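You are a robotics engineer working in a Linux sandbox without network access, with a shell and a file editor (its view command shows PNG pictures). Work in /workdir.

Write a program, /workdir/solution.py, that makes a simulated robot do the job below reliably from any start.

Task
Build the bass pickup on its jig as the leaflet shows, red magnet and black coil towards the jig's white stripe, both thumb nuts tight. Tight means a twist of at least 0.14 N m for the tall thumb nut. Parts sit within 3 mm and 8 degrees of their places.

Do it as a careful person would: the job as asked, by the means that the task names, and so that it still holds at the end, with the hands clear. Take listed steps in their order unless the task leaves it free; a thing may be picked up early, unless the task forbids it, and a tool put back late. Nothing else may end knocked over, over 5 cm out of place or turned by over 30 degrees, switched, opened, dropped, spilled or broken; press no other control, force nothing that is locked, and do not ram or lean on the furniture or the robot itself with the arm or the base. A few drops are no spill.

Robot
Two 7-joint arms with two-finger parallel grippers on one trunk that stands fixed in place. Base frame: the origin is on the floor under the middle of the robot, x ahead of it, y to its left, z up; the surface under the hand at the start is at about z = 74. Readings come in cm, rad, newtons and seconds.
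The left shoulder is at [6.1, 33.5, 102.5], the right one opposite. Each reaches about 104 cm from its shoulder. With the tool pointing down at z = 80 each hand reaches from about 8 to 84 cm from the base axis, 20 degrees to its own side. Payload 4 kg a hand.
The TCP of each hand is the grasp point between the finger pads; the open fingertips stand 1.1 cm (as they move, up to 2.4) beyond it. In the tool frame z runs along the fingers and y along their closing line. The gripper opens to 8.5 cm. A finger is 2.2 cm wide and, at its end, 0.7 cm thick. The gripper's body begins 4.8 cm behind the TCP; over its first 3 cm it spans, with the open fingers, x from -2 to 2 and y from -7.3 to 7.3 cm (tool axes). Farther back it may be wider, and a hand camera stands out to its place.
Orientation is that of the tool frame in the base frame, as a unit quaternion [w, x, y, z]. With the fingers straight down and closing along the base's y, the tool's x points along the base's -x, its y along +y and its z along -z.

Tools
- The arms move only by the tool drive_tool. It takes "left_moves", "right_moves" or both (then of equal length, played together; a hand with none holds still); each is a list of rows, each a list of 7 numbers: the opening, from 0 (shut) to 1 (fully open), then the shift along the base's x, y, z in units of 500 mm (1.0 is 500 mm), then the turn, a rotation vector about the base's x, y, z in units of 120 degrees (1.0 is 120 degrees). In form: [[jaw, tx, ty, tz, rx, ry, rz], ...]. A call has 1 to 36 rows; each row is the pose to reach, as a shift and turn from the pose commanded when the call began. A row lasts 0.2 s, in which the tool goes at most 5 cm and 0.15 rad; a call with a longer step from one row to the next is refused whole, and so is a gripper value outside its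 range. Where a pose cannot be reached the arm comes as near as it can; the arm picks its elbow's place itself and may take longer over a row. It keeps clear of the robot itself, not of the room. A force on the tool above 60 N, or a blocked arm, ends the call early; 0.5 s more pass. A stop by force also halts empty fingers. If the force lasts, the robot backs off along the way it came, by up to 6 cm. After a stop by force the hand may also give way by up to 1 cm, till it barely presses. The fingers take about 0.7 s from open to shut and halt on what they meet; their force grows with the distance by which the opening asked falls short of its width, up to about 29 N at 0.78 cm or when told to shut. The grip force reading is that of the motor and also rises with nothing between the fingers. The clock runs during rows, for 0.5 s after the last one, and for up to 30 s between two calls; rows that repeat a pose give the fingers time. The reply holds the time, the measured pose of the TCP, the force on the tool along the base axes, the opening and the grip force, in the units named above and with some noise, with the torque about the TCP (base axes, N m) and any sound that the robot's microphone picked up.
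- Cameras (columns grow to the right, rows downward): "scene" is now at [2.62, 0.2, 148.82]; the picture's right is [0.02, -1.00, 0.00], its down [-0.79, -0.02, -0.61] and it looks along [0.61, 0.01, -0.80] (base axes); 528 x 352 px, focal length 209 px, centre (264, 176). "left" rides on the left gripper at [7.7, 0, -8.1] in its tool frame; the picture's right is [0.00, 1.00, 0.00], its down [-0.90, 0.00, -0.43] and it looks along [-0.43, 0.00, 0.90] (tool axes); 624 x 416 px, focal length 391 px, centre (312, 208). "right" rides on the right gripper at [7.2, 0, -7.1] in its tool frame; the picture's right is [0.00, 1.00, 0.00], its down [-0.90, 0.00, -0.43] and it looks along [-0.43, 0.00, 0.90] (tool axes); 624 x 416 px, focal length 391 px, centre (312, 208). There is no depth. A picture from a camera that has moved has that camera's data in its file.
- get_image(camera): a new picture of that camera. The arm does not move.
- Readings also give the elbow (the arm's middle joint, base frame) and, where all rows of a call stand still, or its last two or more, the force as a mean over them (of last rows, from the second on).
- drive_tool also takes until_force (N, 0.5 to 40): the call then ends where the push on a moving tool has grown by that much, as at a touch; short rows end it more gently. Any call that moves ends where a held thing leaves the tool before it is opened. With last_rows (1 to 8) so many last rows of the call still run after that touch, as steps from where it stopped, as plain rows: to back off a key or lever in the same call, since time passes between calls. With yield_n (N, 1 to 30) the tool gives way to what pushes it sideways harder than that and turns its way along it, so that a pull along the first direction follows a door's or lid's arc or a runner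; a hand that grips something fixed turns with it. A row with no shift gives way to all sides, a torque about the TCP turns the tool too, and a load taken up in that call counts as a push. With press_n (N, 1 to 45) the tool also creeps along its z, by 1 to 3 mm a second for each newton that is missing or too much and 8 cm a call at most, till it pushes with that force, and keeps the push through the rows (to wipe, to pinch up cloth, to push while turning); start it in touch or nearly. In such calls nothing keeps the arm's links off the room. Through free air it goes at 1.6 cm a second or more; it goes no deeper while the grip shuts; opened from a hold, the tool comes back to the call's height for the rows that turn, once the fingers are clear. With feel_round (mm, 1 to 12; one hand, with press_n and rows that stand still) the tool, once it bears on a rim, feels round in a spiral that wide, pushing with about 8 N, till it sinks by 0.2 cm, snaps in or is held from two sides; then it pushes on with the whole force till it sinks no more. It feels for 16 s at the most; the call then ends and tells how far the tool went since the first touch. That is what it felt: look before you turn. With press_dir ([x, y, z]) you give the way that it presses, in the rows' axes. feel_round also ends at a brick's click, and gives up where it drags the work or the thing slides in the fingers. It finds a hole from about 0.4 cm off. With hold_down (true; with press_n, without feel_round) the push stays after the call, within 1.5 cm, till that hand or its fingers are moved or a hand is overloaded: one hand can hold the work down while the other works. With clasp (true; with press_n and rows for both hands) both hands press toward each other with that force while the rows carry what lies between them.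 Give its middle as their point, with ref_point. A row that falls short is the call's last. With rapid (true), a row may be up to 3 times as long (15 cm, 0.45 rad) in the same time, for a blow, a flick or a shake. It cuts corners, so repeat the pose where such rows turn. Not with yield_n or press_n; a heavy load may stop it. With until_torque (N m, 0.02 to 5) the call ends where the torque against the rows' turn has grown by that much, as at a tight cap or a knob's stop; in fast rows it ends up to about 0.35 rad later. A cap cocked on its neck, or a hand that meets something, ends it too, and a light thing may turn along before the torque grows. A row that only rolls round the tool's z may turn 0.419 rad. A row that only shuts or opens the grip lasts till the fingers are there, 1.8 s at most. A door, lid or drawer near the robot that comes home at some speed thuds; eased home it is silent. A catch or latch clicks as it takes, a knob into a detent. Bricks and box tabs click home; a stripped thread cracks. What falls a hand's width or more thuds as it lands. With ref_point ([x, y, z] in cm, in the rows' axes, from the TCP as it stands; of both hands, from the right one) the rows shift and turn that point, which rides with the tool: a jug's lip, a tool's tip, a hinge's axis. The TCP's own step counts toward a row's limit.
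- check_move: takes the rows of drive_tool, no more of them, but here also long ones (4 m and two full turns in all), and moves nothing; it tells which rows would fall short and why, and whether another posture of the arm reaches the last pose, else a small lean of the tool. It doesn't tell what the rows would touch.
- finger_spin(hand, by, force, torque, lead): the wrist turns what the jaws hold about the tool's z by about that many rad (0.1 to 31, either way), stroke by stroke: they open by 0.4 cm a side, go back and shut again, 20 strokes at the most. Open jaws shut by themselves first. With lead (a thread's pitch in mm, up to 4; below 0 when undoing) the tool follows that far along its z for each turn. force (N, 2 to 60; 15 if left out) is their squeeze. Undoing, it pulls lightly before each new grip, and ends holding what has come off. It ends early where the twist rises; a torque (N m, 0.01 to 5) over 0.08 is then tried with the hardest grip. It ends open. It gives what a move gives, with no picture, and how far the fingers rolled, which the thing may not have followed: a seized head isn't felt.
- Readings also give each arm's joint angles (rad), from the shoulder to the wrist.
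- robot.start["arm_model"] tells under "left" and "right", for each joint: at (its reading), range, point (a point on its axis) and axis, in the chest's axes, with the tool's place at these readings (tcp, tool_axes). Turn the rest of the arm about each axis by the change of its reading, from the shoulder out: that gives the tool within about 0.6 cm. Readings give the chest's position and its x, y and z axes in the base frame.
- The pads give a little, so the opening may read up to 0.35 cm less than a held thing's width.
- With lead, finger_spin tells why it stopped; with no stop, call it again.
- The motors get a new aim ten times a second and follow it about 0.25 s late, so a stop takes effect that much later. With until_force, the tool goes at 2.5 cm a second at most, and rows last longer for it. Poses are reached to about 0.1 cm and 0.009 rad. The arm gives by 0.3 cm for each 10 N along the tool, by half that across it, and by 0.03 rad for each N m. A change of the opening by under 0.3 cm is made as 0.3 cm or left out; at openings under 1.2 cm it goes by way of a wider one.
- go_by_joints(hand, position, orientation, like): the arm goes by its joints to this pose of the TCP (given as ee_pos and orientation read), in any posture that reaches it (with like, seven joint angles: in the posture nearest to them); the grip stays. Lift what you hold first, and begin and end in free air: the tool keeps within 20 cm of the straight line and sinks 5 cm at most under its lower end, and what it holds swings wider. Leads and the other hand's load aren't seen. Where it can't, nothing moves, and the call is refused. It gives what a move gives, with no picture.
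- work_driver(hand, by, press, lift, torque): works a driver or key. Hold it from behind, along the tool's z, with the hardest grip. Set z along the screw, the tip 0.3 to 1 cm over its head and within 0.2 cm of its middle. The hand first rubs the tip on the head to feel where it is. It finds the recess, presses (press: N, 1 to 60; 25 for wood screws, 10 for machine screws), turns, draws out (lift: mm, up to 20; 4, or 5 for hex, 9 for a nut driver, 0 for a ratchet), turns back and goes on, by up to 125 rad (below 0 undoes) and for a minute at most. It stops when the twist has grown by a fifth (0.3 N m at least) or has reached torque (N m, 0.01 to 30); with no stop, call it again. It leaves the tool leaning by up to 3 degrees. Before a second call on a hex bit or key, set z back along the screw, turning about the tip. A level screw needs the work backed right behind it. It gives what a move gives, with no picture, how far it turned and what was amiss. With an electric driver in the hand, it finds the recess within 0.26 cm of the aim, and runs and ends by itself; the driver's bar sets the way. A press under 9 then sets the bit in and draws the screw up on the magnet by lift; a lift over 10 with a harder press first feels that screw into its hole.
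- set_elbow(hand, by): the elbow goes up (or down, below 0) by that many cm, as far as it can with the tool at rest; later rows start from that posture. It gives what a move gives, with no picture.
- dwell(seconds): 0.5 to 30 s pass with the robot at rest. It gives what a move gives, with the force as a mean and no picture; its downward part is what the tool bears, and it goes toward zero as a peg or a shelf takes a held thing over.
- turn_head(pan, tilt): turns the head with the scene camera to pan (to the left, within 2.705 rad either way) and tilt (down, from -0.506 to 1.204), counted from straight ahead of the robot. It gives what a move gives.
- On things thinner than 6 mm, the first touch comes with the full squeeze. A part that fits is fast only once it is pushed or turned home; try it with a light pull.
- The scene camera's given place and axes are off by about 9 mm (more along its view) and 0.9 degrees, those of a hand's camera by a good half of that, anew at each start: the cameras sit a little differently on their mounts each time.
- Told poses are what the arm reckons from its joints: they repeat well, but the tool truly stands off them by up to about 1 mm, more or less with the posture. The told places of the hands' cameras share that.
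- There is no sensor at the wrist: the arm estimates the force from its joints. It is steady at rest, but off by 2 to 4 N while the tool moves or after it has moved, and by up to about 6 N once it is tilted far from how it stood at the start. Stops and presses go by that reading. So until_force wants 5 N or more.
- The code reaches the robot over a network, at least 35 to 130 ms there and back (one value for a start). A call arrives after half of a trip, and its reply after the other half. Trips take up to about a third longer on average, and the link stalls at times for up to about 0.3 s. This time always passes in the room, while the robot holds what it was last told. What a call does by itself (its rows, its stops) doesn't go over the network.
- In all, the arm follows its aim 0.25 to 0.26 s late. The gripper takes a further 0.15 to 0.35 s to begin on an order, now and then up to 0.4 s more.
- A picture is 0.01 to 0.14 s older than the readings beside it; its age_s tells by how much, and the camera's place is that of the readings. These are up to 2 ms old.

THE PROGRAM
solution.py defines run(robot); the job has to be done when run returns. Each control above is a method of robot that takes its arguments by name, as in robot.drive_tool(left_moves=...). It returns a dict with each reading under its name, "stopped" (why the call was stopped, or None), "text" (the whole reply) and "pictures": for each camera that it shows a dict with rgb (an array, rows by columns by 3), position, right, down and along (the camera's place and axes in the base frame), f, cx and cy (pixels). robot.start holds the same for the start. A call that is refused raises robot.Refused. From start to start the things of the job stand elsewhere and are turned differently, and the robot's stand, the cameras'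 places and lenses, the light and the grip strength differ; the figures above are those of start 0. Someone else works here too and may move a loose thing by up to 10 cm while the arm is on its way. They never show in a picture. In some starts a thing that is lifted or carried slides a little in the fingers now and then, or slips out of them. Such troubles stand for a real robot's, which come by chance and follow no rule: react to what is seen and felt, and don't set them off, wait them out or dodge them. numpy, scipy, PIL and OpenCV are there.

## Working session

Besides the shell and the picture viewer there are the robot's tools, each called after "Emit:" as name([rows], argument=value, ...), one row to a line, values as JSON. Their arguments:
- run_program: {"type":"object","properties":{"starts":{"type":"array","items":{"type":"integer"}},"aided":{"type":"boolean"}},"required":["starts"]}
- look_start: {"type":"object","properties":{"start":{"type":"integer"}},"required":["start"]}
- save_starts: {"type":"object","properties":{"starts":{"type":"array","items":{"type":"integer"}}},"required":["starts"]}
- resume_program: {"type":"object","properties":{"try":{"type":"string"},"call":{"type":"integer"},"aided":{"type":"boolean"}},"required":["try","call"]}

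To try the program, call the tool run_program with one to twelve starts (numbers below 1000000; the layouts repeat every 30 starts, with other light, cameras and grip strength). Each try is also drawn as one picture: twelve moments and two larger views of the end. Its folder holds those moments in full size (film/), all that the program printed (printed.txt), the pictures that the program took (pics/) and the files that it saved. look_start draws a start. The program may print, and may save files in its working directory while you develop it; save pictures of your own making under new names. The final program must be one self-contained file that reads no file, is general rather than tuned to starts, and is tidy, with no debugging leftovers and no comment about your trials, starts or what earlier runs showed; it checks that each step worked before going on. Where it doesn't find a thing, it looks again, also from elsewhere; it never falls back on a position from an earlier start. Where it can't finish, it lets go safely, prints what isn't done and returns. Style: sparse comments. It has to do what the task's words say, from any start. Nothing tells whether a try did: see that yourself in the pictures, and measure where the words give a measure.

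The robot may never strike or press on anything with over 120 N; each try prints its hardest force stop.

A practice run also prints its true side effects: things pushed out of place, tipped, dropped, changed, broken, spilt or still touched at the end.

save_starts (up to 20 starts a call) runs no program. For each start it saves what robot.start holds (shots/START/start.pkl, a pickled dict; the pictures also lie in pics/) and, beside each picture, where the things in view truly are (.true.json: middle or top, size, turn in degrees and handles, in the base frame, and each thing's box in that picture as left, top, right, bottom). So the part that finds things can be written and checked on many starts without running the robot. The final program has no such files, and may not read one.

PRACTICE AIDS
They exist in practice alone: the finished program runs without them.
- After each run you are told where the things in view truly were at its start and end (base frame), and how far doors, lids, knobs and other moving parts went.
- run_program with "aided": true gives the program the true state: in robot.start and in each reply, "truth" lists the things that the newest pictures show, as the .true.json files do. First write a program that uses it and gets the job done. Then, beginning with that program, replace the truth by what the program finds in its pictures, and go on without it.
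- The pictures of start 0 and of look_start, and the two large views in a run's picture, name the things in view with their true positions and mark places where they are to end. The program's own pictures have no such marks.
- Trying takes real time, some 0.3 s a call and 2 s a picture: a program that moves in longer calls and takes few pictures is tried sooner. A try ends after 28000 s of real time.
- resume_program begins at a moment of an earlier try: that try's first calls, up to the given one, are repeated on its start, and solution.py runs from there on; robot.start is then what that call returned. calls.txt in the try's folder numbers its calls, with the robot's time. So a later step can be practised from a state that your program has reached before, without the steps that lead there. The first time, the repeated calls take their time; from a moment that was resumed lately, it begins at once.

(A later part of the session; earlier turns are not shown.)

```bash
cd /workdir; cat dev/p7_plan.py
```

```text
# ---------------------------------------------------------------- what is on the table

def surest(guesses):
    return max(guesses, key=lambda guess: guess.score, default=None)


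def apart(thing, other):
    return np.linalg.norm(thing.position - other.position)


class Room:
    """What is known of the table and of everything on it."""

    def __init__(self):
        self.table = TABLE
        self.boards, self.furniture = Shape(), Shape()
        self.jig = None
        self.trays, self.things, self.phantoms = [], [], []

    def loose(self, kind=None):
        return [thing for thing in self.things if thing.seat is None and kind in (None, thing.kind)]

    def missing(self, kind):
        return kind.count - sum(thing.kind is kind for thing in self.things)

    def forget(self, thing):
        if thing in self.things:
            self.things.remove(thing)
        if thing.seat is not None:
            thing.seat.thing = None

    def solids(self, without=(), loose=True, furniture=True):
        s = self.furniture.grown(0) if furniture else Shape()
        for thing in self.things + [self.jig] * (self.jig is not None):
            if thing not in without and (loose or thing.seat is not None):
                s.add(thing.lie.shape, thing.pose, edges=False)
        return s

    def support(self, points):
        """The heights of the table, boards and work under points."""
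        work = self.solids(furniture=False, loose=False)
        return np.maximum(self.boards.heights(points, self.table), work.heights(points, 0))

    def settled(self, lie, t):
        """The pose in which a thing would come to rest at this place."""
        level = flat(*t[:2, 3], 0, yaw_of(t))
        ground = self.support(apply(level, lie.sole))
        under = ground - lie.sole[:, 2] + lie.sole[:, 2].min()
        if np.ptp(ground) < 0.05 or lie.round:
            return shifted(level, under.max() * Z)
        rolling = (0, 0) if lie.rolls else (-0.6, 0.6)
        z, a, b = optimize.linprog([1, *lie.middle[:2]], -np.column_stack([np.ones(len(under)), lie.sole[:, :2]]), -under,
                                   bounds=[(None, None), (-0.6, 0.6), rolling]).x
        return level @ pose(z * Z, frame((-a, -b, 1), X))

    def refine(self, thing, views, sigmas=MEDIUM, instead_of=None):
        """Fits a loose thing to the views, resting on its support if that fits as well as any other pose."""
        lie, screen = thing.lie, self.solids([thing, instead_of])
        views = [view for view in views if view.shows(thing.outline).mean() > 0.35]
        leaning = 0.003 if thing.pose[2, 2] > 0.99 else 0.15
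        turns = np.array((leaning, leaning, 0.003) if lie.round else (0.003 if lie.rolls else 0.2, 0.2, 0.1))
        result = fit(lie.look, thing.pose, views, turned_doubt(thing.pose, (0.5, 0.5, 0.5), turns), sigmas, screen)
        rest = self.settled(lie, result.pose)
        level = angle_between(rest[:3, 2], Z) < 0.01
        if level:
            doubt = turned_doubt(rest, (0.3, 0.3, 0.02), np.minimum(turns, (0.002, 0.002, 1)))
        else:
            doubt = turned_doubt(rest, (0.3, 0.3, 0.06), np.minimum(turns, (0.04, 0.04, 1)))
        resting = fit(lie.look, rest, views, doubt, FINE, screen)
        grounded = level and rest[2, 3] < self.table + BOARD + 0.1
        sunk = grounded and apply(result.pose, lie.middle)[2] < apply(rest, lie.middle)[2]
        if resting.score > result.score - ((0.15 if lie.radius > 3 else 1) if sunk else 0.08 if lie.rolls else 0.04):
            result = resting
        thing.pose = result.pose
        thing.score = self.evidence(thing, views, instead_of) * min(1.0, result.seen / 1.2)
        return thing

    def locate(self, thing, views, sigmas=COARSE):
        """Refines a thing from its pose, and in doubt from those for which that is easily mistaken."""
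        lie = thing.lie
        best = self.refine(Thing(thing.kind, lie, thing.pose), views, sigmas, thing)
        for _ in range(0 if lie.round else 3):
            t, starts = best.pose, []
            for way in (-1, 1):
                if lie.rolls:
                    starts.append(self.settled(lie, t @ pose(0.4 * way * X)))
                    starts.append(self.settled(lie, t) @ pose(0.4 * Z, turn(0.35 * way * Y)))
                else:
                    starts.append(t @ pose(way * PITCH * X))
                    if best.score < 0.6:
                        starts += [t @ pose(rotation=turn(way * tilt)) for tilt in (0.14 * X, 0.3 * X, 0.08 * Y)]
            rival = surest(self.refine(Thing(thing.kind, lie, start), views, sigmas, thing) for start in starts)
            if rival.score < best.score + 0.015:
                break
            best = rival
        thing.pose, thing.score = best.pose, best.score
        return thing

    def evidence(self, thing, views, instead_of=None):
        """How well the views bear out all four sides of a thing, by edges that no other thing explains."""
        known, screen = Shape(), self.solids([thing, instead_of])
        for other in self.trays + self.things + [self.jig]:
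            if other not in (thing, instead_of) and apart(thing, other) < other.lie.radius + thing.lie.radius + 4:
                known.add(other.lie.shape, other.pose)
        sums = np.zeros((3, 4))
        for view in views:
            _, uv, normal, _ = edge_samples(view, thing.lie.look, thing.pose, screen)
            if len(uv) < 4:
                continue
            _, known_uv, known_normal, _ = edge_samples(view, known, np.eye(4))
            offsets, scale = uv[:, None] - known_uv, view.f / np.linalg.norm(thing.position - view.camera[:3, 3])
            own = ~((np.abs((offsets * known_normal).sum(2)) < 2.5) & (np.abs(normal @ known_normal.T) > 0.85)
                    & (np.linalg.norm(offsets, axis=2) < 0.4 * scale)).any(1)
            middle, end = view.pixels(apply(thing.pose, thing.lie.middle + np.array([0 * X, Z if thing.lie.round else X])))
            out = normal * np.sign(((uv - middle) * normal).sum(1, keepdims=True))
            side = np.round((np.arctan2(*out.T) - np.arctan2(*(end - middle))) / (np.pi / 2)).astype(int) % 4
            matched = own * match_edges(view, uv, normal, 1.0)[2]
            sums += [np.bincount(side, weights, 4) for weights in (matched, own, np.full(len(own), 0.6))]
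        counts = sums[1:].max(0) + 1
        return np.exp(np.log(0.02 + (sums[0] + 0.18 * (counts - sums[1])) / counts).mean())

    def crowded(self, thing):
        """Whether a thing would take up the room of another, or lie sunk in the table."""
        points = np.vstack([thing.outline, apply(thing.pose, thing.lie.face - 0.2 * Z)])
        others = self.solids([thing]).add(self.boards, np.eye(4), edges=False)
        sunk = (np.minimum(others.distance(points), points[:, 2] - self.table) < -0.2).mean()
        return sunk > 0.12 or (others.distance(apply(thing.pose, thing.lie.core)) < 0).mean() > 0.4

    def on_jig(self, point):
        return (np.abs(apply(inv(self.jig.pose), point))[:2] < (8.5, 4)).all()

    def on_bolt(self, point):
        return np.linalg.norm(np.abs(apply(inv(self.jig.pose), point))[:2] - (BOLT, 0)) < 1.2

    def sight(self, thing, views):
        """In how many of the views a thing would show, counting parts of it."""
        face, screen = apply(thing.pose, thing.lie.face), self.solids([thing])
        return sum((view.shows(face) & ~screen.hides(face, view.camera[:3, 3], 0.03)).mean() for view in views)

    def candidates(self, kind, views, near=None, reach=30.0):
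        """Things of a kind that the views show and that are not known yet, the surest first."""
        found = []
        for lie in kind.lies[:1 if kind in (RED, BLUE) else 2]:
            if not lie.rolls and any(thing.score > 0.5 for thing in found):
                break
            charts = [Chart(view, self.table + 0.3 + lie.top, near, reach) for view in views]
            hits, tried = scan(charts, lie, 2 + 2 * kind.count, 0.2, lie.colour or kind.colour), []
            for _, chart, point, yaw in hits[:8 + 8 * kind.count]:
                if any(np.linalg.norm(point - other) < 0.6 and abs(wrap(yaw - way, 2 * np.pi / len(lie.twins))) < 0.3
                       for other, way in tried):
                    continue
                tried.append((point, yaw))
                eye, heights = chart.view.camera[:3, 3], self.table + np.arange(5, -0.1, -0.1)
                ray = eye + (point - eye) * (heights[:, None] + lie.top - eye[2]) / (point[2] - eye[2])
                point = ray[np.argmax(self.support(ray) > heights - 0.05)]
                thing = Thing(kind, lie, self.settled(lie, flat(*point, yaw)))
                if self.solids().distance(point[None] - 0.1 * Z)[0] < -0.05 or self.on_bolt(point):
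                    continue
                self.refine(thing, views, COARSE if lie.radius > 3 else MEDIUM)
                if colour_share(thing, views) > 0.3 and not self.crowded(thing) and not self.on_bolt(thing.position):
                    found.append(thing)
        return sorted(found, key=lambda thing: -thing.score)

    def accept(self, found, leniency):
        for thing in found:
            refuted = sum(other.kind is thing.kind and apart(thing, other) < 1.0 for other in self.phantoms)
            least = 0.42 - leniency + 0.08 * refuted + 0.08 * (thing.lie.rolls and self.on_jig(thing.position))
            log("candidate", thing.kind.name, thing.kind.lies.index(thing.lie), thing.score, least, thing.position, quiet=thing.score < least - 0.1 or not self.missing(thing.kind) or self.crowded(thing))
            if self.missing(thing.kind) and thing.score > least and thing not in self.things and not self.crowded(thing):
                self.things.append(thing)

    def add_things(self, kind, views, near=None, reach=30.0, leniency=0.0):
        """Notes the missing things of a kind that the views show, with a second try at the doubtful ones."""
        if not views or not self.missing(kind):
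            return
        found = self.candidates(kind, views, near, reach)
        if kind.count == 1 and found and found[0].score < 0.6:
            self.locate(found[0], views)
        self.accept(found, 0.0)
        closer, tried = [], []
        for guess in found:
            fresh = guess not in self.things and all(apart(guess, other) > 2.5 for other in tried)
            if self.missing(kind) and len(tried) < 4 and guess.score > 0.15 and fresh and not self.crowded(guess):
                tried.append(guess)
                closer += self.candidates(kind, views, guess.position, kind.lies[-1].radius + 2.5)
        self.accept(sorted(found + closer, key=lambda thing: -thing.score), leniency)

    def set_boards(self, trays):
        self.trays, self.boards = trays, Shape()
        for tray in trays:
            self.boards.add(tray.lie.shape, tray.pose, edges=False)

    def find_boards(self, views):
        trays = []
        for rim in Ground(views, self.table + BOARD).patches(wooden, 0.5):
            middle, size, degrees = cv2.minAreaRect(rim)
            if np.prod(size) > 200:
                starts = [flat(*middle, self.table, np.radians(degrees + way)) for way in range(0, 360, 90)]
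                fits = [(fit(lie.shape, start, views, LEVEL, COARSE), lie) for lie in TRAY.lies for start in starts]
                best, lie = max(fits, key=lambda pair: pair[0].score)
                log("board", best.pose[:2, 3], np.degrees(yaw_of(best.pose)), best.score)
                if best.score > 0.3:
                    trays.append(Thing(TRAY, lie, best.pose))
        self.set_boards(trays)

    def follow_boards(self, views):
        """Finds a board again that has been moved, and takes what lay on it along."""
        screen = self.solids()
        for tray in self.trays:
            stayed = fit(tray.lie.shape, tray.pose, views, LEVEL, FINE, screen)
            log("board", tray.position, stayed.score, stayed.seen)
            if stayed.seen < 0.4 or stayed.score > 0.42:
                continue
            charts = [Chart(view, self.table + BOARD, tray.position, 26) for view in views]
            hits = scan(charts, tray.lie, 3, 0.08, yaws=yaw_of(tray.pose) + np.arange(-0.3, 0.3, 0.025))
            fits = [fit(tray.lie.shape, flat(*point[:2], self.table, yaw), views, LEVEL, COARSE)
                    for _, _, point, yaw in hits if np.linalg.norm(point - tray.position) < 12]
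            best = max(fits, key=lambda result: result.score * min(result.seen, 1), default=stayed)
            log("board moved", best.pose[:2, 3], best.score, best.seen)
            if best.score > max(stayed.score + 0.1, 0.36):
                for thing in self.loose():
                    footprint = thing.outline * (1, 1, 0) + (self.table + 0.4) * Z
                    if tray.lie.shape.distance(apply(inv(tray.pose), footprint)).max() < 0:
                        thing.pose = best.pose @ inv(tray.pose) @ thing.pose
                tray.pose = best.pose
        self.set_boards(self.trays)

    def find_furniture(self, views):
        """Finds the leaflets behind the work and the valve beside it, beyond which stands an amplifier."""
        ground, valve, fits = Ground(views, self.table), make_valve(), []
        known = self.solids().add(self.boards, np.eye(4), edges=False).distance(ground.points.reshape(-1, 3) + 0.4 * Z)
        for rim in ground.patches(covered, 0.7, known.reshape(ground.points.shape[:2]) > 1.6):
            middle = cv2.minAreaRect(rim)[0]
            if middle[0] < self.jig.position[0] + 15:
                fits.append(fit(valve, flat(*middle, self.table), views, LEVEL, COARSE))
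                continue
            foot, length = front_edge(rim)
            if length > 8:
                card = Shape().solid(14, length, 0, 0, 30, (7, 0))
                self.furniture.add(card, foot @ pose(self.table * Z, turn(LEAFLET_LEAN * Y)), edges=False)
                log("leaflet", foot[:2, 3], np.degrees(yaw_of(foot)), length)
        best = surest(fits)
        if best is not None and best.score > 0.42:
            self.furniture.add(valve.grown(0.15).solid(23, 28, 0, 0, 18.5, (3, 21.5)), flat(*best.pose[:3, 3]), edges=False)
            log("valve", best.pose[:2, 3], best.score)

    def find_all(self, views):
        self.find_boards(views)
        for kind in PARTS:
            if kind is RED:
                self.find_furniture(views)
            self.add_things(kind, views, leniency=0.1)

    def clearance(self, tool, gaps, solids):
        """How far the hand stays from the solids, and how far from the table and its boards."""
        beside = below = 2.0
        for gap in gaps:
            skin, room = hand_skin(round(gap, 1))
            points = apply(tool, skin)
            beside = min(beside, (solids.distance(points) - room).min())
            below = min(below, (np.minimum(points[:, 2] - self.table, self.boards.distance(points)) - room).min())
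        return beside, below

    def free_for(self, hand, gap=None, margin=0.6):
        """A test of whether the hand, and what it holds, can pass through a pose."""
        load = hand.load
        solids = self.solids([load.thing] if load else [])

        def free(tool):
            if min(self.clearance(tool, [hand.gap if gap is None else gap], solids)) < margin:
                return False
            if load is None:
                return True
            points = apply(tool @ load.pose, load.thing.lie.outline)
            return min(solids.distance(points).min(), self.boards.distance(points).min(),
                       points[:, 2].min() - self.table) >= margin

        return free


# ---------------------------------------------------------------- planning

class Load:
    """A thing in the fingers, with its pose in the tool's frame."""

    def __init__(self, thing, t, width):
        self.thing, self.pose, self.width = thing, t, width
        self.taken, self.score = t, 1.0

    @property
    def tool(self):
        return inv(self.pose)


class Plan:
    """Taking a thing to a goal: to a seat if one is named, else to a bare place, where it then has the given lie.

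    If level is set, the thing is not lifted but slid from that pose.
    """

    def __init__(self, thing, cost, hand, hold, twin, opening, goal, drop):
        self.thing, self.cost, self.hand, self.hold, self.twin = thing, cost, hand, hold, twin
        self.opening, self.goal, self.drop = opening, goal, drop
        self.seat, self.lie, self.level = None, thing.lie, None

    @property
    def grasp(self):
        return (self.thing.pose if self.level is None else self.level) @ self.twin @ self.hold.tool


def cheapest(options, rate):
    """The best of (least cost, option) pairs. rate gives (further cost, detail), or None for a useless option."""
    best = None
    for least, option in sorted(options, key=lambda pair: pair[0]):
        if best is not None and best[0] <= least + 0.05:
            break
        rated = rate(option)
        if rated is not None and (best is None or least + rated[0] < best[0]):
            best = least + rated[0], option, rated[1]
    return best


def twist(hand, tool):
    """The cost of having the camera anywhere but on the far side of the hand."""
    outward = (tool[:3, 3] - hand.arm.shoulder)[:2]
    return 0.05 * angle_between(outward, np.cross(tool[:3, 1], -Z)[:2]) ** 2


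def in_range(hand, tool):
    return (tool[2, 2] < -0.5 and hand.sign * tool[1, 3] > -27
            and np.linalg.norm(apply(tool, hand.arm.wrist) - hand.arm.shoulder) < hand.arm.span)


def workable(hand, tool):
    """The cost of a pose that the hand is to come to from above, by posture and past failures, or None."""
    posture = hand.arm.posture(tool) if in_range(hand, tool) else None
    if posture is None or hand.arm.posture(shifted(tool, 5 * Z)) is None:
        return None
    steps = [difference(tool, failed) for failed in hand.failures if np.linalg.norm(tool[:3, 3] - failed[:3, 3]) < 3]
    return posture[1] + sum(0.2 + 0.6 * (np.linalg.norm(step[3:]) < 0.3) for step in steps)


class Planner:
    def __init__(self, room, hands):
        self.room, self.hands = room, hands

    def best_pick(self, hand, thing, hold, solids):
        def rate(twin):
            tool = thing.pose @ twin @ hold.tool
            if not in_range(hand, tool):
                return None
            best = None
            for side, extra in ((0.3, 0.8), (0.5, 0.3), (0.9, 0)):
                opening = min(hold.width + 2 * side, FULL_GAP)
                beside, below = self.room.clearance(tool, (opening, hold.width) if best is None else (opening,), solids)
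                if beside < 0.05 or below < -0.03:
                    break
                cost = extra + 3 * max(0, 0.5 - beside)
                best = (cost, opening) if best is None or cost < best[0] else best
            strain = best and workable(hand, tool)
            return None if strain is None else (strain + best[0], best[1])

        return cheapest([(twist(hand, thing.pose @ twin @ hold.tool), twin) for twin in thing.lie.twins], rate)

    def least_drop(self, tool, width, highest, solids):
        """How far above a pose the fingers have room to let go, or None."""
        def has_room(drop):
            beside, below = self.room.clearance(shifted(tool, drop * Z), (width + RELEASE, width), solids)
            return beside > 0.08 and below > 0.05

        if has_room(0):
            return 0.0
        if not highest or not has_room(highest):
            return None
        drops = np.linspace(0, highest, int(highest * 10) + 1)
        return drops[bisect.bisect_left(drops, True, 1, len(drops) - 1, key=has_room)]

    def best_place(self, hand, hold, start, goals, highest, solids):
        def rate(goal):
            tool = goal @ hold.tool
            strain = workable(hand, tool)
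            drop = None if strain is None else self.least_drop(tool, hold.width, highest, solids)
            if drop is None:
                return None
            return strain + drop + 1.5 * (not hand.arm.connects(shifted(start, 5 * Z), shifted(tool, 5 * Z))), drop

        return cheapest([(cost + twist(hand, goal @ hold.tool), goal) for cost, goal in goals], rate)

    def plan(self, thing, options, goals, highest, loose=True):
        """The best way to take a thing to one of the (cost, pose) goals, or None."""
        solids = self.room.solids([thing], loose)

        def rate(option):
            hand, hold = option
            pick = self.best_pick(hand, thing, hold, solids)
            place = pick and self.best_place(hand, hold, thing.pose @ pick[1] @ hold.tool, goals, highest, solids)
            return place and (pick[0] + place[0], (*pick[1:], *place[1:]))

        best = cheapest([(hold.cost + 0.4 * (hand.side == "left"), (hand, hold))
                         for hand in self.hands for hold in options], rate)
        return best and Plan(thing, best[0], *best[1], *best[2])

    def free_spots(self, thing, avoid=None, count=6):
        """(cost, pose) of bare places within easy reach of the right hand."""
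        room = self.room
        solids = room.solids([thing]).add(room.boards, np.eye(4), edges=False)
        grid = np.array(list(itertools.product(np.arange(36, 68, 2.0), np.arange(-58, 16, 2.0), [room.table + 0.4])))
        space = solids.distance(grid, 16.0) - thing.lie.radius
        if avoid is not None:
            space = np.minimum(space, np.linalg.norm(grid - avoid, axis=1) - thing.lie.radius - 4)
        reach = np.linalg.norm((grid - self.hands[1].arm.shoulder)[:, :2], axis=1)
        costs = 0.25 * np.maximum(0, 6 - space) + 0.1 * np.maximum(0, np.abs(reach - 47) - 10)
        costs += 0.02 * sum(np.linalg.norm(grid - other.position, axis=1) for other in (thing, room.jig))
        chosen = []
        usable = (space > 2.0) & (reach < 64)
        for i in np.argsort(costs):
            if len(chosen) < count and usable[i] and all(np.linalg.norm(grid[i] - grid[k]) > 7 for k in chosen):
                chosen.append(i)
        return [(costs[i], flat(*grid[i, :2], room.table, yaw)) for i in chosen for yaw in np.arange(8) * np.pi / 4]

    def to_seat(self, thing, seat, loose=True):
        plan = self.plan(thing, thing.lie.holds, seat.goals(), thing.kind.drop, loose)
        if plan is not None:
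            plan.seat = seat
        return plan

    def upright(self, thing, loose=True):
        """Stands a lying thing up on a bare place."""
        goals = [(cost, spot @ thing.lie.tipped @ inv(thing.lie.rest)) for cost, spot in self.free_spots(thing)]
        plan = self.plan(thing, thing.lie.turning_holds, goals, 0 if thing.lie.rolls else 0.2, loose)
        if plan is not None:
            plan.lie = thing.kind.upright
        return plan

    def aside(self, thing, avoid, loose=True):
        """Lays a thing on a bare place, turned so that the right hand can go on with it."""
        hold, solids = (thing.lie.turning_holds or thing.lie.holds)[0], self.room.solids([thing])
        goals = []
        for cost, spot in self.free_spots(thing, avoid):
            there = Thing(thing.kind, thing.lie, spot)
            onward = self.best_pick(self.hands[1], there, hold, solids) if thing.lie.turning_holds else (0,)
            if onward is not None:
                goals.append((cost + onward[0], spot))
        return self.plan(thing, thing.lie.holds + thing.lie.spare_holds, goals, 0.3, loose)

    def slide(self, thing, sure=True):
        """Slides a thing that no hold fits to a place where one does, or if not sure, just somewhere else."""
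        room, lie = self.room, thing.lie
        solids = room.solids([thing])
        level = flat(*thing.position[:2], apply(thing.pose, lie.middle)[2] - lie.middle[2], yaw_of(thing.pose))

        def gaps(move, share):
            points = apply(nudged(thing.pose, share * move), np.vstack([lie.outline, lie.core]))
            return np.array([solids.distance(points).min(), room.boards.distance(points + 0.15 * Z).min()])

        def rate(move):
            least = np.minimum(gaps(move, 0), 0.3) - 0.06
            blocked = np.mean([(gaps(move, share) < least).any() for share in np.linspace(0.1, 1, 10)])
            if sure and blocked:
                return None
            goal = nudged(level, move)
            there = Thing(thing.kind, lie, room.settled(lie, goal))
            pick = cheapest([(hold.cost, (hand, there, hold, solids))
                             for hand in self.hands for hold in lie.holds[::4] + lie.spare_holds[::3]],
                            lambda option: self.best_pick(*option)) or (None if sure else (8,))
            track = level, nudged(level, move / 2), goal
            press = pick and cheapest([(hold.cost + twist(hand, level @ twin @ hold.tool), (hand, hold, twin))
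                                       for hand in self.hands for hold in lie.presses for twin in lie.twins],
                                      lambda option: self.rate_press(*option, track, solids))
            return press and (0.5 * pick[0] + press[0] + 4 * blocked, (*press[1], press[1][1].width, goal, 0.0))

        moves = [(0.2 * length + abs(angle), np.array([length * np.cos(way), length * np.sin(way), 0, 0, 0, angle]))
                 for length in (3, 6) for way in yaw_of(level) + np.arange(8) * np.pi / 4
                 for angle in ((0, 0.6, -0.6) if sure and not lie.rolls else (0,))]
        best = cheapest(moves, rate) if lie.presses else None
        plan = best and Plan(thing, best[0], *best[2])
        if plan:
            plan.level = level
        return plan

    def rate_press(self, hand, hold, twin, poses, solids):
        strains = [workable(hand, t @ twin @ hold.tool) for t in poses]
        if None in strains or any(self.room.clearance(t @ twin @ hold.tool, [hold.width], solids)[0] < 0.15 for t in poses):
            return None
        return max(strains), None

    def in_the_way(self, plan):
        """The other loose things that the hand would meet."""
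        poses = (plan.grasp, plan.opening), (shifted(plan.goal, plan.drop * Z) @ plan.hold.tool, plan.hold.width + RELEASE)

        def meets(other):
            solid = Shape().add(other.lie.shape, other.pose, edges=False)
            return any(self.room.clearance(tool, (gap, plan.hold.width), solid)[0] < 0.1 for tool, gap in poses)

        return [other for other in self.room.loose() if other is not plan.thing and meets(other)]

    def covering(self, seat):
        """The loose things of other kinds that lie on a seat or in the way down to it."""
        column = Shape()
        for height in np.arange(0, seat.kind.entry + 2):
            column.add(seat.kind.upright.shape, shifted(seat.pose, height * Z), edges=False)
        return [other for other in self.room.loose() if column.distance(other.outline).min() < 0.3
                and not (other.kind is seat.kind and other.kind.count == 1)]

    def next_move(self, seat):
        """The plan that fills a seat, or else one that prepares for it, or at least shifts the part."""
        plan = self.direct_move(seat)
        if plan is None and [thing for thing in self.room.loose() if thing.change_lie()]:
            plan = self.direct_move(seat)
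        shoves = (self.slide(thing, False) for thing in self.covering(seat) or self.room.loose(seat.kind))
        return plan or next(filter(None, shoves), None)

    def direct_move(self, seat):
        stuck = [thing for thing in self.room.loose(seat.kind) if seat.misses % 3 == 2 and self.room.on_jig(thing.position)]
        if plan := self.clear(stuck, seat.position):
            return plan
        covering = self.covering(seat)
        things = [thing for thing in self.room.loose(seat.kind) if thing in covering or not covering]
        if covering and not things:
            return self.clear(covering, seat.position)
        things.sort(key=lambda thing: apart(thing, seat))
        standing = [thing for thing in things if thing.lie is seat.kind.upright and len(covering) < 2]
        lying = [thing for thing in things if thing.lie is not seat.kind.upright]
        best = None
        for plans in ((self.to_seat(thing, seat) for thing in standing), (self.upright(thing) for thing in lying)):
            for plan in filter(None, plans):
                best = plan if best is None or plan.cost < best.cost else best
                if best.cost < 1.0:
                    break
            if best is not None and best.cost < 2.5:
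                return best
        if best is not None:
            detour = self.aside(best.thing, best.thing.position)
            return detour if detour and detour.cost + 1.5 + best.thing.moves < best.cost else best
        for thing in things:
            wish = self.to_seat(thing, seat, False) if thing in standing else None
            plan = wish and self.clear(self.in_the_way(wish), thing.position, 0) or self.clear([thing], seat.position)
            if plan is not None:
                return plan
        return None

    def clear(self, things, avoid, depth=1):
        """A plan that moves one of the things away, or first what hems it in."""
        for thing in things:
            plan = thing.lie.rolls and self.upright(thing) or self.aside(thing, avoid)
            if plan:
                return plan
        for thing in things if depth else ():
            wish = self.aside(thing, avoid, False)
            plan = wish and self.clear(self.in_the_way(wish), thing.position, depth - 1) or self.slide(thing)
            if plan:
                return plan
        return None
```

```bash
cd /workdir; grep -v "sits pole\|board " runs/033_start212/log.txt | awk '{n=substr($1,2)+0} (n>=170 && n<=245) || n>=453' | cut -c1-200 | grep -v "base \|error \|load " | head -75; python3 - <<'EOF'
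import cv2, numpy as np
t=[cv2.resize(cv2.imread(f'/workdir/runs/033_start212/o{n:03d}.jpg'),(624,416),interpolation=cv2.INTER_AREA) for n in (123,124,128,129)]
cv2.imwrite('/tmp/a.png',np.vstack([np.hstack(t[:2]),np.hstack(t[2:])]))
EOF
```

```text
c173 descent False 1.02 1.00 [-0.02 -0.04  0.    0.   -0.  ] [-0.30 -3.60 1.20] 
c179 sits cream coil 0.73 1.73 [ 0.11 -0.03  0.13] 0.11 0.16 0.00 jig 0.68 [ 0.   -0.02 -0.04] 
c179 check True  T[[[67.80 -6.10 77.10] 90.00 0]] <o036=c177> <o037=c179>
c179 PLAN pole piece [75.06  2.09 73.97] seat left 0.95 10.01 0.94 2.74 0.00 
c184 inspect pole piece [0.59] 0.60 [0.00 -0.01 -0.03|0.000 -0.000 0.000]  T[[[75.10 2.20 75.20] 105.00 0]] <o038=c182> <o039=c184>
c185 descended [0.04 0.06 0.06|0.003 -0.006 -0.005] False 2.71 
c186 gripped 0.96 0.94 36.90 [1.70 -1.00 -0.50] 
c192 descent False 0.03 0.00 [-0.05  0.03 -0.    0.   -0.  ] [0.10 -0.30 2.20] 
c198 check False  T[] <o042=c196> <o043=c198>
c198 not home 0.26 [ 0.12 -0.1   0.86] [-0.43 -0.3   0.85] 
c205 candidate pole piece 1 0.60 0.50 [69.96 -4.63 75.14] 
c205 sits black coil 0.77 2.67 [-0.04 -0.05  0.03] 0.01 0.06 0.01 jig 0.69 [-0.16 -0.06 -0.02] 
c205 sits cream coil 0.21 2.78 [ 0.08 -0.06  0.15] 0.11 0.20 0.00 jig 0.69 [-0.16 -0.06 -0.02] 
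c209 sits cream coil 0.24 1.85 [ 0.09 -0.06 -0.12] -0.28 0.04 0.00 jig 0.71 [-0.13 -0.02  0.03] 
c209 check False  T[] <o044=c207> <o045=c209>
c212 pressed cream coil -0.59 False [-1.60 -2.10 -0.70] 
c217 sits cream coil 0.25 1.77 [ 0.18 -0.01  0.42] 0.32 0.52 0.00 jig 0.72 [ 0.01  0.03 -0.03] 
c217 check False  T[] <o046=c215> <o047=c217>
c217 not home 0.08 [0.19 0.04 0.58] [-0.08 -0.    1.  ] 
c217 candidate cream coil 0 0.83 0.42 [74.8  -5.39 73.93] 
c217 looked again [67.72 -3.12 74.94] [0 0 0 0 0 0 0 0]  <o048=c201> <o049=c203> <o050=c205>
c217 PLAN cream coil [74.8  -5.39 73.93] seat right 2.22 19.99 2.15 3.95 1.00 
c221 inspect cream coil [0.81] 0.83 [0.14 0.10 0.03|-0.000 0.001 0.003]  T[[[74.90 -5.30 74.70] 92.00 0]] <o051=c219> <o052=c221>
c222 descended [0.05 -0.01 0.03|0.001 -0.001 0.003] False 3.92 
c223 gripped 0.00 2.15 27.80 [-1.00 -3.40 0.40] 
c231 gone cream coil 0.03 [74.85 -5.65 73.94] 
c231 sits cream coil 0.23 2.92 [0.   0.02 0.47] 0.38 0.56 0.01 jig 0.68 [ 0.01  0.01 -0.01] 
c231 candidate cream coil 0 0.79 0.42 [79.68 -9.14 74.01] 
c231 sits black coil 0.71 2.50 [-0.06 -0.05 -0.04] -0.05 -0.03 0.00 jig 0.68 [ 0.01  0.01 -0.01] 
c231 looked again [74.8  -5.39 74.94] [0 0 0 0 0 0 0 0]  <o053=c227> <o054=c229> <o055=c231>
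c231 PLAN cream coil [79.68 -9.14 74.01] seat right 2.77 12.16 2.15 3.95 1.00 
c235 inspect cream coil [0.81] 0.85 [-0.13 -0.02 -0.04|-0.011 0.111 0.000]  T[[[79.50 -9.20 74.70] 93.00 0]] <o056=c233> <o057=c235>
c236 descended [-0.18 -0.01 2.99|0.009 -0.075 -0.001] False 4.00 
c238 gripped 0.00 2.15 28.80 [-0.40 -2.10 -1.60] 
c453 inspect pole piece [0.40] 0.20 [-0.13 0.26 -0.49|0.121 -0.000 -0.016]  T[[[69.90 -5.10 75.70] 1.00 90]] <o128=c451> <o129=c453>
c460 candidate pole piece 1 0.67 0.58 [69.96 -5.11 75.14] 
c460 looked again [69.84 -4.87 74.94] [0 0 0 0 0 0 0 0]  <o130=c456> <o131=c458> <o132=c460>
c460 PLAN pole piece [69.96 -5.11 75.14] slide right 2.07 15.00 0 0 0.00 
c464 inspect pole piece [0.42] 0.20 [-0.11 0.20 -0.38|0.101 0.001 -0.019]  T[[[69.90 -5.10 75.70] 1.00 90]] <o133=c462> <o134=c464>
c465 touched True [0.05 0.02 -0.01|0.002 0.005 0.006] 
c466 slid None [-0.14 0.25 -2.11|0.006 -0.001 0.002] [-6.20 -1.50 7.80] 
c473 candidate pole piece 1 0.44 0.52 [69.51 -5.48 75.14] 
c473 candidate pole piece 1 0.44 0.52 [69.51 -5.48 75.14] 
c473 looked again [72.11 -7.2  74.94] [0 0 0 0 0 0 0 1]  <o135=c469> <o136=c471> <o137=c473>
c485 candidate pole piece 1 0.47 0.54 [69.44 -5.46 75.13] 
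c485 candidate pole piece 1 0.45 0.54 [69.46 -5.46 75.13] 
c485 candidate pole piece 1 0.44 0.54 [69.45 -5.46 75.13] 
c485 candidate pole piece 1 0.38 0.46 [63.21 -3.57 75.15] 
c497 candidate pole piece 1 0.47 0.54 [69.44 -5.46 75.13] 
c497 candidate pole piece 1 0.45 0.54 [69.46 -5.46 75.13] 
c497 candidate pole piece 1 0.44 0.54 [69.45 -5.46 75.13] 
c497 via clearing right False None [-52.48 -8.03 8.66|0.006 0.446 0.002] 
c499 swing 
c513 candidate pole piece 1 0.43 0.50 [68.94 -3.97 77.08] 
c513 candidate pole piece 1 0.47 0.46 [68.93 -4.01 77.13] 
c513 PLAN pole piece [68.93 -4.01 77.13] slide left 2.53 15.00 0 0 0.00 
c517 inspect pole piece [0.58] 0.55 [0.45 -1.53 -1.99|-0.026 0.001 0.092]  T[[[69.40 -5.50 75.70] -1.00 90]] <o138=c515> <o139=c517>
c524 candidate pole piece 1 0.41 0.50 [63.25 -3.79 75.14] 
c524 candidate pole piece 1 0.47 0.52 [69.35 -5.56 75.22] 
c524 candidate pole piece 1 0.41 0.44 [63.25 -3.8  75.14] 
c524 candidate pole piece 1 0.41 0.44 [63.25 -3.79 75.14] 
c524 candidate pole piece 1 0.41 0.44 [63.24 -5.99 75.14] 
c524 candidate pole piece 1 0.38 0.44 [63.3  -7.48 75.14] 
c524 candidate pole piece 1 0.38 0.44 [63.4  -8.22 75.14] 
c524 candidate pole piece 1 0.36 0.44 [63.29 -7.48 75.14] 
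c524 candidate pole piece 1 0.35 0.44 [63.32 -8.56 75.14] 
c524 candidate pole piece 0 0.32 0.36 [63.6  -6.01 75.14] 
c524 candidate pole piece 0 0.29 0.36 [63.42 -5.99 75.14] 
c524 candidate pole piece 0 0.29 0.36 [63.69 -6.01 75.14] 
c524 looked again [69.38 -5.54 74.94] [0 0 0 0 0 0 0 1]  <o140=c520> <o141=c522> <o142=c524>
c537 candidate pole piece 1 0.52 0.58 [69.51 -5.45 75.13] 
c537 candidate pole piece 1 0.52 0.58 [69.51 -5.45 75.13] 
c537 candidate pole piece 1 0.52 0.58 [69.51 -5.45 75.13] 
c537 candidate pole piece 1 0.52 0.58 [69.51 -5.45 75.13] 
c548 via clearing left False None [5.69 4.60 -2.07|0.099 -0.237 -0.778] 
```

View /tmp/a.png

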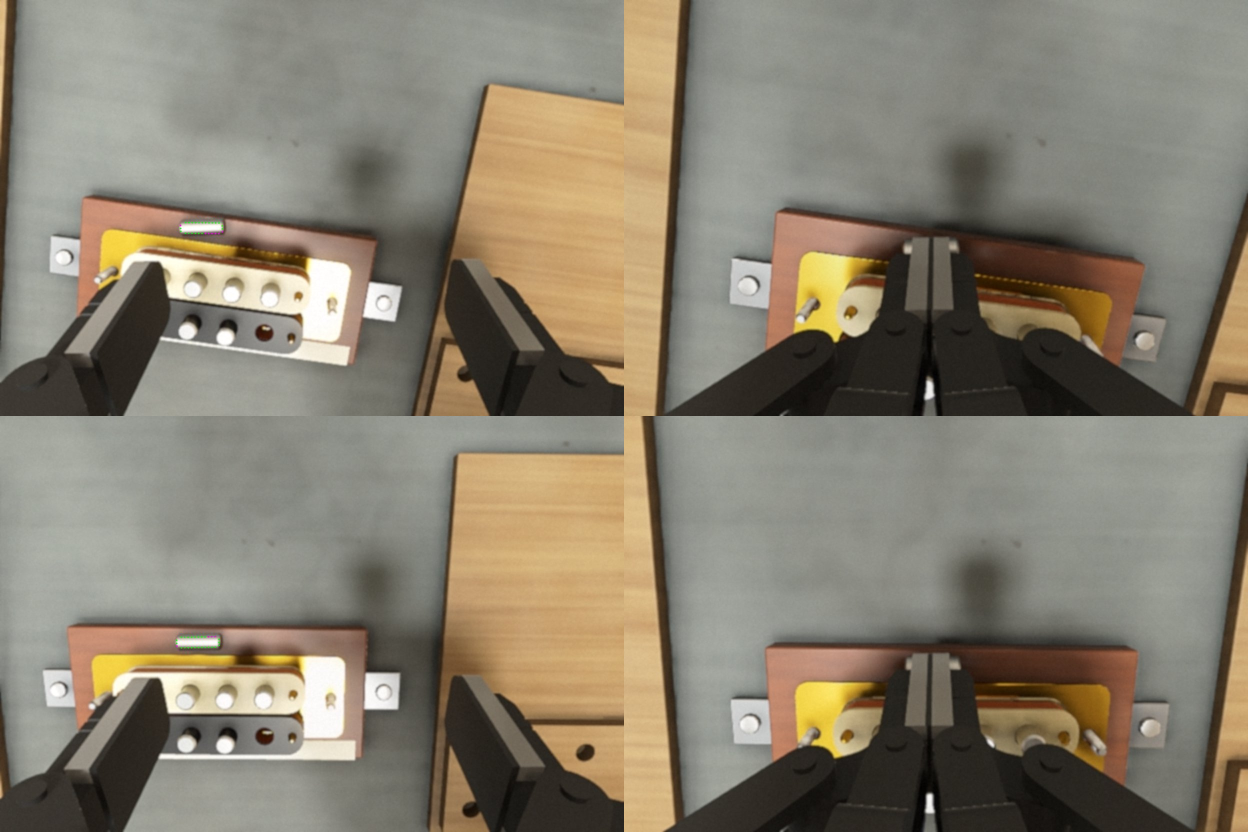

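```bash
cd /workdir; awk '{n=substr($1,2)+0} (n>=186 && n<=198)' runs/033_start212/log.txt | cut -c1-200; cat dev/p5_kinds.py | sed -n 1,260p; grep -n "def slide" -A28 dev/p8_job.py; python3 - <<'EOF'
import cv2, numpy as np
t=[cv2.resize(cv2.imread(f'/workdir/runs/033_start212/o{n:03d}.jpg'),(468,312),interpolation=cv2.INTER_AREA) for n in (37,38,39,40,41,42)]
cv2.imwrite('/tmp/a.png',np.vstack([np.hstack(t[:3]),np.hstack(t[3:])]))
EOF
```

```text
c186 gripped 0.96 0.94 36.90 [1.70 -1.00 -0.50] 
c189 load 0.53 0.55 [0.01 0.01 -0.01|-0.003 0.011 -0.001] True 
c189 base 0.69 0.79 [-0.04 -0.15 0.05|0.000 0.000 -0.006]  <o040=c189>
c189 error [0.01 -0.17 0.01|0.008 -0.007 -0.010] 
c191 load 0.60 0.55 [0.00 0.01 -0.01|-0.003 0.009 -0.001] True 
c191 base 0.69 0.73 [-0.03 -0.15 0.05|0.000 0.000 -0.006]  <o041=c191>
c191 error [0.04 -0.03 0.06|-0.002 -0.000 -0.001] 
c192 descent False 0.03 0.00 [-0.05  0.03 -0.    0.   -0.  ] [0.10 -0.30 2.20] 
c198 sits pole piece 0.21 1.42 [-0.14  0.19  0.15] 0.15 0.15 0.00 jig 0.71 [-0.15 -0.06  0.03] 
c198 check False  T[] <o042=c196> <o043=c198>
c198 not home 0.26 [ 0.12 -0.1   0.86] [-0.43 -0.3   0.85] 


# ---------------------------------------------------------------- how the parts lie and are held

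class Hold:
    """A tool pose in the frame of a lie. It leans about the fingers' closing line and rolls across it."""

    def __init__(self, width, level, low, at, lean, yaw, roll, cost):
        self.width, self.cost = width, cost
        tool = upright((0, 0, 0), 0, lean)
        pad = apply(tool, np.mgrid[-1.1:1.11:0.1, 0:1, 0:3.75:0.1].reshape(3, -1).T * (1, 1, -1) + tip(width) * Z)
        rise = low - pad[:, 2].min() - level
        touching = pad[np.argsort(np.abs(pad[:, 2] + rise))[:12]]
        tool = shifted(tool, (-touching[:, 0].mean(), 0, rise))
        self.tool = flat(*at, level, yaw) @ pose(rotation=turn(roll * X)) @ tool


def holds(width, level, lows, alongs, leans=(0, 10, -10, 20, -20, 30, -30), yaws=(0,), across=0.0, rolls=(0,), cost=0.0):
    """Holds that press at the height level, with the fingertips down to one of the lows; the first are preferred."""
    found = []
    for (rank, low), along, lean, yaw, roll in itertools.product(enumerate(lows), alongs, leans, yaws, rolls):
        own = 0.6 * rank + 0.25 * abs(abs(along) - abs(alongs[0])) + 0.05 * abs(abs(lean) - abs(leans[0]))
        found.append(Hold(width, level, low, (along, across), *np.radians([lean, yaw, roll]), cost + own))
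    return sorted(found, key=lambda hold: hold.cost)


def presses(gap, top, alongs=(0,)):
    """Poses with both fingertips on top of a part, to slide it."""
    return holds(gap, top, (top,), alongs, (0, 15, -15, 28, -28), (90,))


class Lie:
    """A way in which a part rests, in a level frame on its support. rest is the upright part's pose in it.

    Its holds serve to fit it, the turning ones to stand it up, the spare ones only to lay it elsewhere.
    look and colour are what a camera sees, where that differs from the shape and the kind's colour.
    tipped is the lean, about x, with which a turned part is let go to fall upright.
    """

    def __init__(self, shape, spins, top, fitting=(), spare=(), sliding=(), turning=(), rest=np.eye(4), rolls=False,
                 look=None, tipped=0.0, colour=None):
        self.shape = Shape().add(shape, rest)
        self.look, self.colour = look or self.shape, colour
        self.twins = [flat(0, 0, 0, 2 * np.pi * k / spins) for k in range(spins)]
        self.holds, self.spare_holds, self.presses, self.turning_holds = map(list, (fitting, spare, sliding, turning))
        self.top, self.rest, self.rolls, self.round = top, rest, rolls, spins > 2
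        tilt = pose(rotation=turn(tipped * X))
        self.tipped = shifted(tilt, -apply(tilt, shape.points)[:, 2].min() * Z) if tipped else tilt
        self.outline = self.shape.edges(1000 * Z)[0]
        self.radius = np.linalg.norm(self.outline[:, :2], axis=1).max()
        points, tangents = self.look.edges(1000 * Z)
        seen = ~self.look.hides(points, 1000 * Z) & (np.abs(tangents[:, 2]) < 0.7) & (np.abs(points[:, 2] - top) < 0.7)
        self.plan, self.plan_normals = points[seen], np.arctan2(tangents[seen, 0], -tangents[seen, 1])
        across = np.arange(-9, 9.1, 0.15 if self.radius < 4 else 0.4)
        grid = np.stack(np.meshgrid(across, across, [top - 0.1]), -1).reshape(-1, 3)
        depth = -self.shape.distance(grid)
        self.face = grid[depth > 0.6 * min(depth.max(), 0.4)] + 0.1 * Z
        self.sole = self.face * (1, 1, 0)
        self.sole[:, 2] = -Shape().add(self.shape, np.diag([1, 1, -1, 1])).heights(self.face, -top)
        self.core = (self.face + self.sole) / 2
        self.middle = np.average(self.face, 0, top - self.sole[:, 2] + 0.01)


class Kind:
    """entry is the height over its seat at which a part first meets the work; drop, from how high it may be let go.

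    colour tests the brightness, redness and yellowness of its face against those of the table.
    """

    def __init__(self, name, colour, lies, count=1, entry=0.0, drop=0.0, falls_home=0.0):
        self.name, self.colour, self.lies, self.upright = name, colour, lies, lies[0]
        self.count, self.entry, self.drop, self.falls_home = count, entry, drop, falls_home


class Thing:
    def __init__(self, kind, lie, t, score=1.0):
        self.kind, self.lie, self.pose, self.score = kind, lie, t, score
        self.seat, self.moves = None, 0

    @property
    def position(self):
        return self.pose[:3, 3]

    @property
    def outline(self):
        return apply(self.pose, self.lie.outline)

    def change_lie(self):
        """Counts a thing that leans between two lies to the other one. False if it does not lean so."""
        for lie in self.kind.lies:
            t = max((self.pose @ own @ self.lie.rest @ twin @ inv(lie.rest)
                     for own in self.lie.twins for twin in self.kind.upright.twins), key=lambda t: t[2, 2])
            if lie is not self.lie and t[2, 2] > 0.42:
                self.lie, self.pose = lie, t
                return True
        return False


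class Seat:
    """The place of one part in the work."""

    def __init__(self, kind, base, t):
        self.kind, self.base, self.pose = kind, base, t
        self.thing, self.tries, self.misses = None, 0, 0

    @property
    def position(self):
        return self.pose[:3, 3]

    def fill(self, thing, t):
        self.thing, thing.seat = thing, self
        thing.lie, thing.pose = self.kind.upright, flat(*t[:2, 3], self.position[2], yaw_of(t))

    def goals(self):
        ways = 8 if self.kind is NUT else 2
        return [(0.0, self.pose @ flat(0, 0, 0, 2 * np.pi * k / ways)) for k in range(ways)]


def wooden(light, red, yellow):
    return (red > 0.06) & (red < 0.34) & (yellow > 0.1) & (yellow < 0.5)


def covered(light, red, yellow):
    rough = cv2.morphologyEx(np.log(light + 0.1), cv2.MORPH_GRADIENT, np.ones((5, 5))) > 0.22
    return rough | (np.abs(light - 0.84) > 0.49) | (np.abs(red) > 0.12) | (np.abs(yellow) > 0.13)


def brassy(light, red, yellow):
    return (yellow > 0.38) & (red < 0.5) & (yellow > 1.6 * red)


def coppery(light, red, yellow):
    return (red > 0.18) | (light > 1.35)


def neutral(red, yellow):
    return (np.abs(red) < 0.16) & (np.abs(yellow) < 0.16)


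def dark(light, red, yellow):
    return neutral(red, yellow) & (light < 1.3)


ALONG, STEEP, FEW, SOME = (0, 1.2, -1.2, 2.4, -2.4), (40, -40, 50, -50), (0, 20, -20), (0, 10, -10, 20, -20)
POST_HOLDS = [hold for side in (1, -1) for way, cost in ((15, 0), (35, 0.5), (-5, 0.5))
              for hold in holds(0.38, 1.9, (0.6, 1.2), (POST,), SOME, (side * way + 90, side * way - 90),
                                side * ROW, cost=cost)]
END_HOLDS = holds(7.4, 0.7, (0.2, 0.5), (0,), yaws=(90,), cost=1.5)
PLATE_LIES = [Lie(make_plate(), 2, 0.15, fitting=POST_HOLDS, sliding=presses(3, 0.4))]
MAGNET_LIES = [
    Lie(make_magnet(), 2, 1.0,
        fitting=holds(1.08, 0.8, (0.4, 0.2, 0.55), ALONG),
        spare=END_HOLDS + holds(1.08, 0.7, (0.2,), ALONG, STEEP, cost=2),
        sliding=presses(3, 1.0)),
    Lie(make_magnet(), 2, 1.08, rest=on_side(1.08, 1.0), tipped=0.47,
        fitting=holds(1.0, 0.8, (0.4, 0.2, 0.55), ALONG),
        spare=END_HOLDS,
        sliding=presses(3, 1.08),
        turning=holds(7.4, 0.6, (0.14,), (0,), (10, 14), (90,), -0.5))]
COIL_LIES = [
    Lie(make_coil(), 2, 1.4,
        fitting=holds(2.15, 1.1, (0.5, 0.8), ALONG),
        spare=holds(2.15, 0.9, (0.3,), ALONG, STEEP, cost=2)
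        + holds(2.3, 0.9, (0.6,), (0, 2, -2), FEW, rolls=(11, -11), cost=2.5),
        sliding=presses(3, 1.4, (0, 1.9, -1.9))),
    Lie(make_coil(), 2, 2.15, rest=on_side(2.15, 1.4), look=make_spool(), tipped=0.8, colour=coppery,
        fitting=holds(1.4, 1.8, (1.2, 0.8), ALONG),
        spare=holds(1.4, 1.7, (1.0,), ALONG, STEEP, cost=2),
        sliding=presses(0, 2.15),
        turning=holds(1.4, 1.8, (1.25,), ALONG[:3], FEW))]
COVER_LIES = [
    Lie(make_cover(), 2, 3.28,
        fitting=holds(5.0, 2.4, (1.2, 2.0), ALONG),
        spare=holds(5.2, 2.2, (1.4,), (0, 2, -2), FEW, rolls=(10, -10), cost=2.5),
        sliding=presses(3, 3.28)),
    Lie(make_cover(), 1, 5.0, rest=on_side(5.0, 3.28), tipped=0.6,
        fitting=holds(3.28, 4.7, (3.6,), ALONG, yaws=(0, 180)),
        sliding=presses(3, 5.0),
        turning=holds(3.28, 4.7, (3.6,), (0,), FEW, (0, 180)))]
POLE_LIES = [
    Lie(make_pole(), 24, 2.4,
        fitting=holds(0.94, 2.1, (1.5,), (0,), SOME),
        spare=holds(0.94, 1.9, (1.2,), (0,), (30, 40), cost=1.5)
        + holds(0.94, 2.25, (1.9,), (0,), (0, 20, -20, 40, -40), cost=2.5)),
    Lie(make_pole(), 2, 0.7, rest=pose((-1.2, 0, 0.47), turn(np.pi / 2 * Y)), rolls=True, look=make_glint(),
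        fitting=holds(0.94, 0.47, (0.12,), (0, 0.6, -0.6)),
        spare=holds(2.4, 0.47, (0.15, 0.35), (0,), yaws=(90,), cost=1.0)
        + holds(0.94, 0.47, (0.12,), (0, 0.6, -0.6), STEEP, cost=2),
        sliding=presses(0, 0.94),
        turning=holds(0.94, 0.47, (0.1,), (0.55,), (-48, -52)))]
NUT_LIES = [
    Lie(make_nut(), 24, 4.58,
        fitting=holds(1.96, 4.1, (3.5,), (0,), (0,)),
        spare=holds(1.96, 4.0, (3.2,), (0,), (15, 30), cost=1.0)),
    Lie(make_nut(), 1, 0.9, rest=pose((-2.3, 0, 0.455), turn(1.422 * Y)), rolls=True,
        fitting=holds(1.96, 1.05, (0.25, 0.6), (1.7, 2.3), yaws=(0, 180)),
        spare=holds(1.96, 1.05, (0.25,), (1.7,), STEEP, (0, 180), cost=2)
        + holds(1.96, 1.05, (0.6,), (1.7,), (0, 20, -20, 35, -35), (0, 180), rolls=(15, -15), cost=1.5)
        + holds(0.92, 0.62, (0.15,), (-1.1, -1.8), yaws=(0, 180), cost=2)
        + holds(4.58, 0.8, (0.62,), (0,), yaws=(90,), rolls=(-8.5,), cost=1.5)
        + holds(4.58, 0.8, (0.62,), (0,), yaws=(-90,), rolls=(8.5,), cost=1.5),
        sliding=holds(0, 2.05, (2.05,), (1.5,), (0, 20, 35), range(0, 360, 45)),
        turning=holds(1.96, 1.05, (0.2,), (1.7,), (-44, -50, -38)))]

JIG = Kind("jig", lambda light, red, yellow: red > 0.12, [Lie(make_jig(), 1, 0.0)])
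TRAY = Kind("board", wooden, [Lie(make_pole_board(), 1, BOARD), Lie(make_cover_board(), 1, BOARD)], 2)
PLATE = Kind("base plate", lambda light, red, yellow: brassy(light, red, yellow) | (light > 1.4), PLATE_LIES,
             entry=STUD_HEIGHT, drop=0.3, falls_home=0.6)
RED = Kind("red magnet", lambda light, red, yellow: (red > 0.47) & (yellow < 0.25), MAGNET_LIES, entry=0.3, drop=0.45)
BLUE = Kind("blue magnet", lambda light, red, yellow: (red < -0.12) & (yellow < -0.2), MAGNET_LIES, entry=0.3, drop=0.45)
BLACK = Kind("black coil", dark, COIL_LIES, entry=POST_HEIGHT - COIL_SEAT, drop=1.3, falls_home=1.2)
CREAM = Kind("cream coil", lambda light, red, yellow: (light > 1.3) & (yellow < 0.35), COIL_LIES,
             entry=BLACK.entry, drop=1.3, falls_home=1.2)
POLE = Kind("pole piece", lambda light, red, yellow: neutral(red, yellow) & (light > 0.85), POLE_LIES, 8, 1.4, 0.7, 0.8)
COVER = Kind("cover", dark, COVER_LIES, entry=2.4, drop=0.3, falls_home=0.55)
NUT = Kind("thumb nut", brassy, NUT_LIES, 2, STUD_HEIGHT - THREAD_START, 0.2, 0.3)
PARTS = (PLATE, COVER, BLACK, CREAM, RED, BLUE, NUT, POLE)

# Each part in the leaflet's order, the thing that takes it, and its place on the jig.
LEAFLET = [(PLATE, JIG, (0, 0, 0)),
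           (RED, PLATE, (0, -ROW, PLATE_THICKNESS)), (BLUE, PLATE, (0, ROW, PLATE_THICKNESS)),
           (BLACK, PLATE, (0, -ROW, COIL_SEAT)), (CREAM, PLATE, (0, ROW, COIL_SEAT)),
           *((POLE, coil, ((k - 1.5) * PITCH, y, COIL_SEAT))
             for coil, y in ((CREAM, ROW), (BLACK, -ROW)) for k in range(4)),
           (COVER, JIG, (0, 0, PLATE_THICKNESS)),
           (NUT, JIG, (-STUD, 0, THREAD_START)), (NUT, JIG, (STUD, 0, THREAD_START))]
263:    def slide(self, plan):
264-        hand, over = plan.hand, shifted(plan.grasp, 1.2 * Z)
265-        hand.drive(between(hand.tool, over, 0.5) + between(over, shifted(plan.grasp, -0.7 * Z), 0.15), until_force=TOUCH)
266-        log("touched", bool(hand.stopped), difference(hand.tool, plan.grasp))
267-        end = plan.goal @ plan.twin @ plan.hold.tool
268-        end[2, 3] = hand.tool[2, 3]
269-        hand.drive(between(hand.tool, end, 0.25, 0.03), press_n=8, press_dir=[0, 0, -1])
270-        log("slid", hand.stopped, difference(hand.tool, end), hand.reading["force"])
271-        hand.move(shifted(hand.tool, 4 * Z), shift=0.8)
272-        self.lose(plan.thing, plan.goal[:3, 3])
273-        self.look_again(plan.goal[:3, 3])
274-
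275-    @staticmethod
276-    def see_load(hand, view, wide):
277-        """Finds how the load sits in the fingers, in which it may have slid."""
278-        load, shape = hand.load, hand.load.thing.lie.shape
279-        held, pads = view.tool @ load.pose, view.tool @ pose((tip(load.width) - 0.5) * Z)
280-        ray = unit(held[:3, 3] - view.camera[:3, 3])
281-        end_on = load.thing.lie.round and abs(ray @ held[:3, 2]) > 0.75
282-        if end_on:
283-            # A round part seen end-on does not show its depth, so one that has slid has to be taken anew.
284-            held, shifts, turns = view.tool @ load.taken, (0.07, 0.05, 0.07), (0.01, 0.015, 0.01)
285-            slides = [shifted(held, d * np.cross(ray, view.tool[:3, 1])) for d in (-0.8, -0.5, -0.25, 0.25, 0.5, 0.8)]
286-        else:
287-            shifts = (0.25, 0.06, 0.15) if wide else (0.12, 0.05, 0.08)
288-            turns = (0.012, 0.08, 0.012) if wide else (0.008, 0.04, 0.008)
289-            turns = (0.05, turns[1], turns[1]) if load.thing.kind is PLATE else turns
290-            steps = [pose(d * axis) for d in (-0.7, 0.7) for axis in (X, Z)]
291-            steps += [pose(rotation=turn(a * Y)) for a in (-0.4, -0.2, 0.2, 0.4)]
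```

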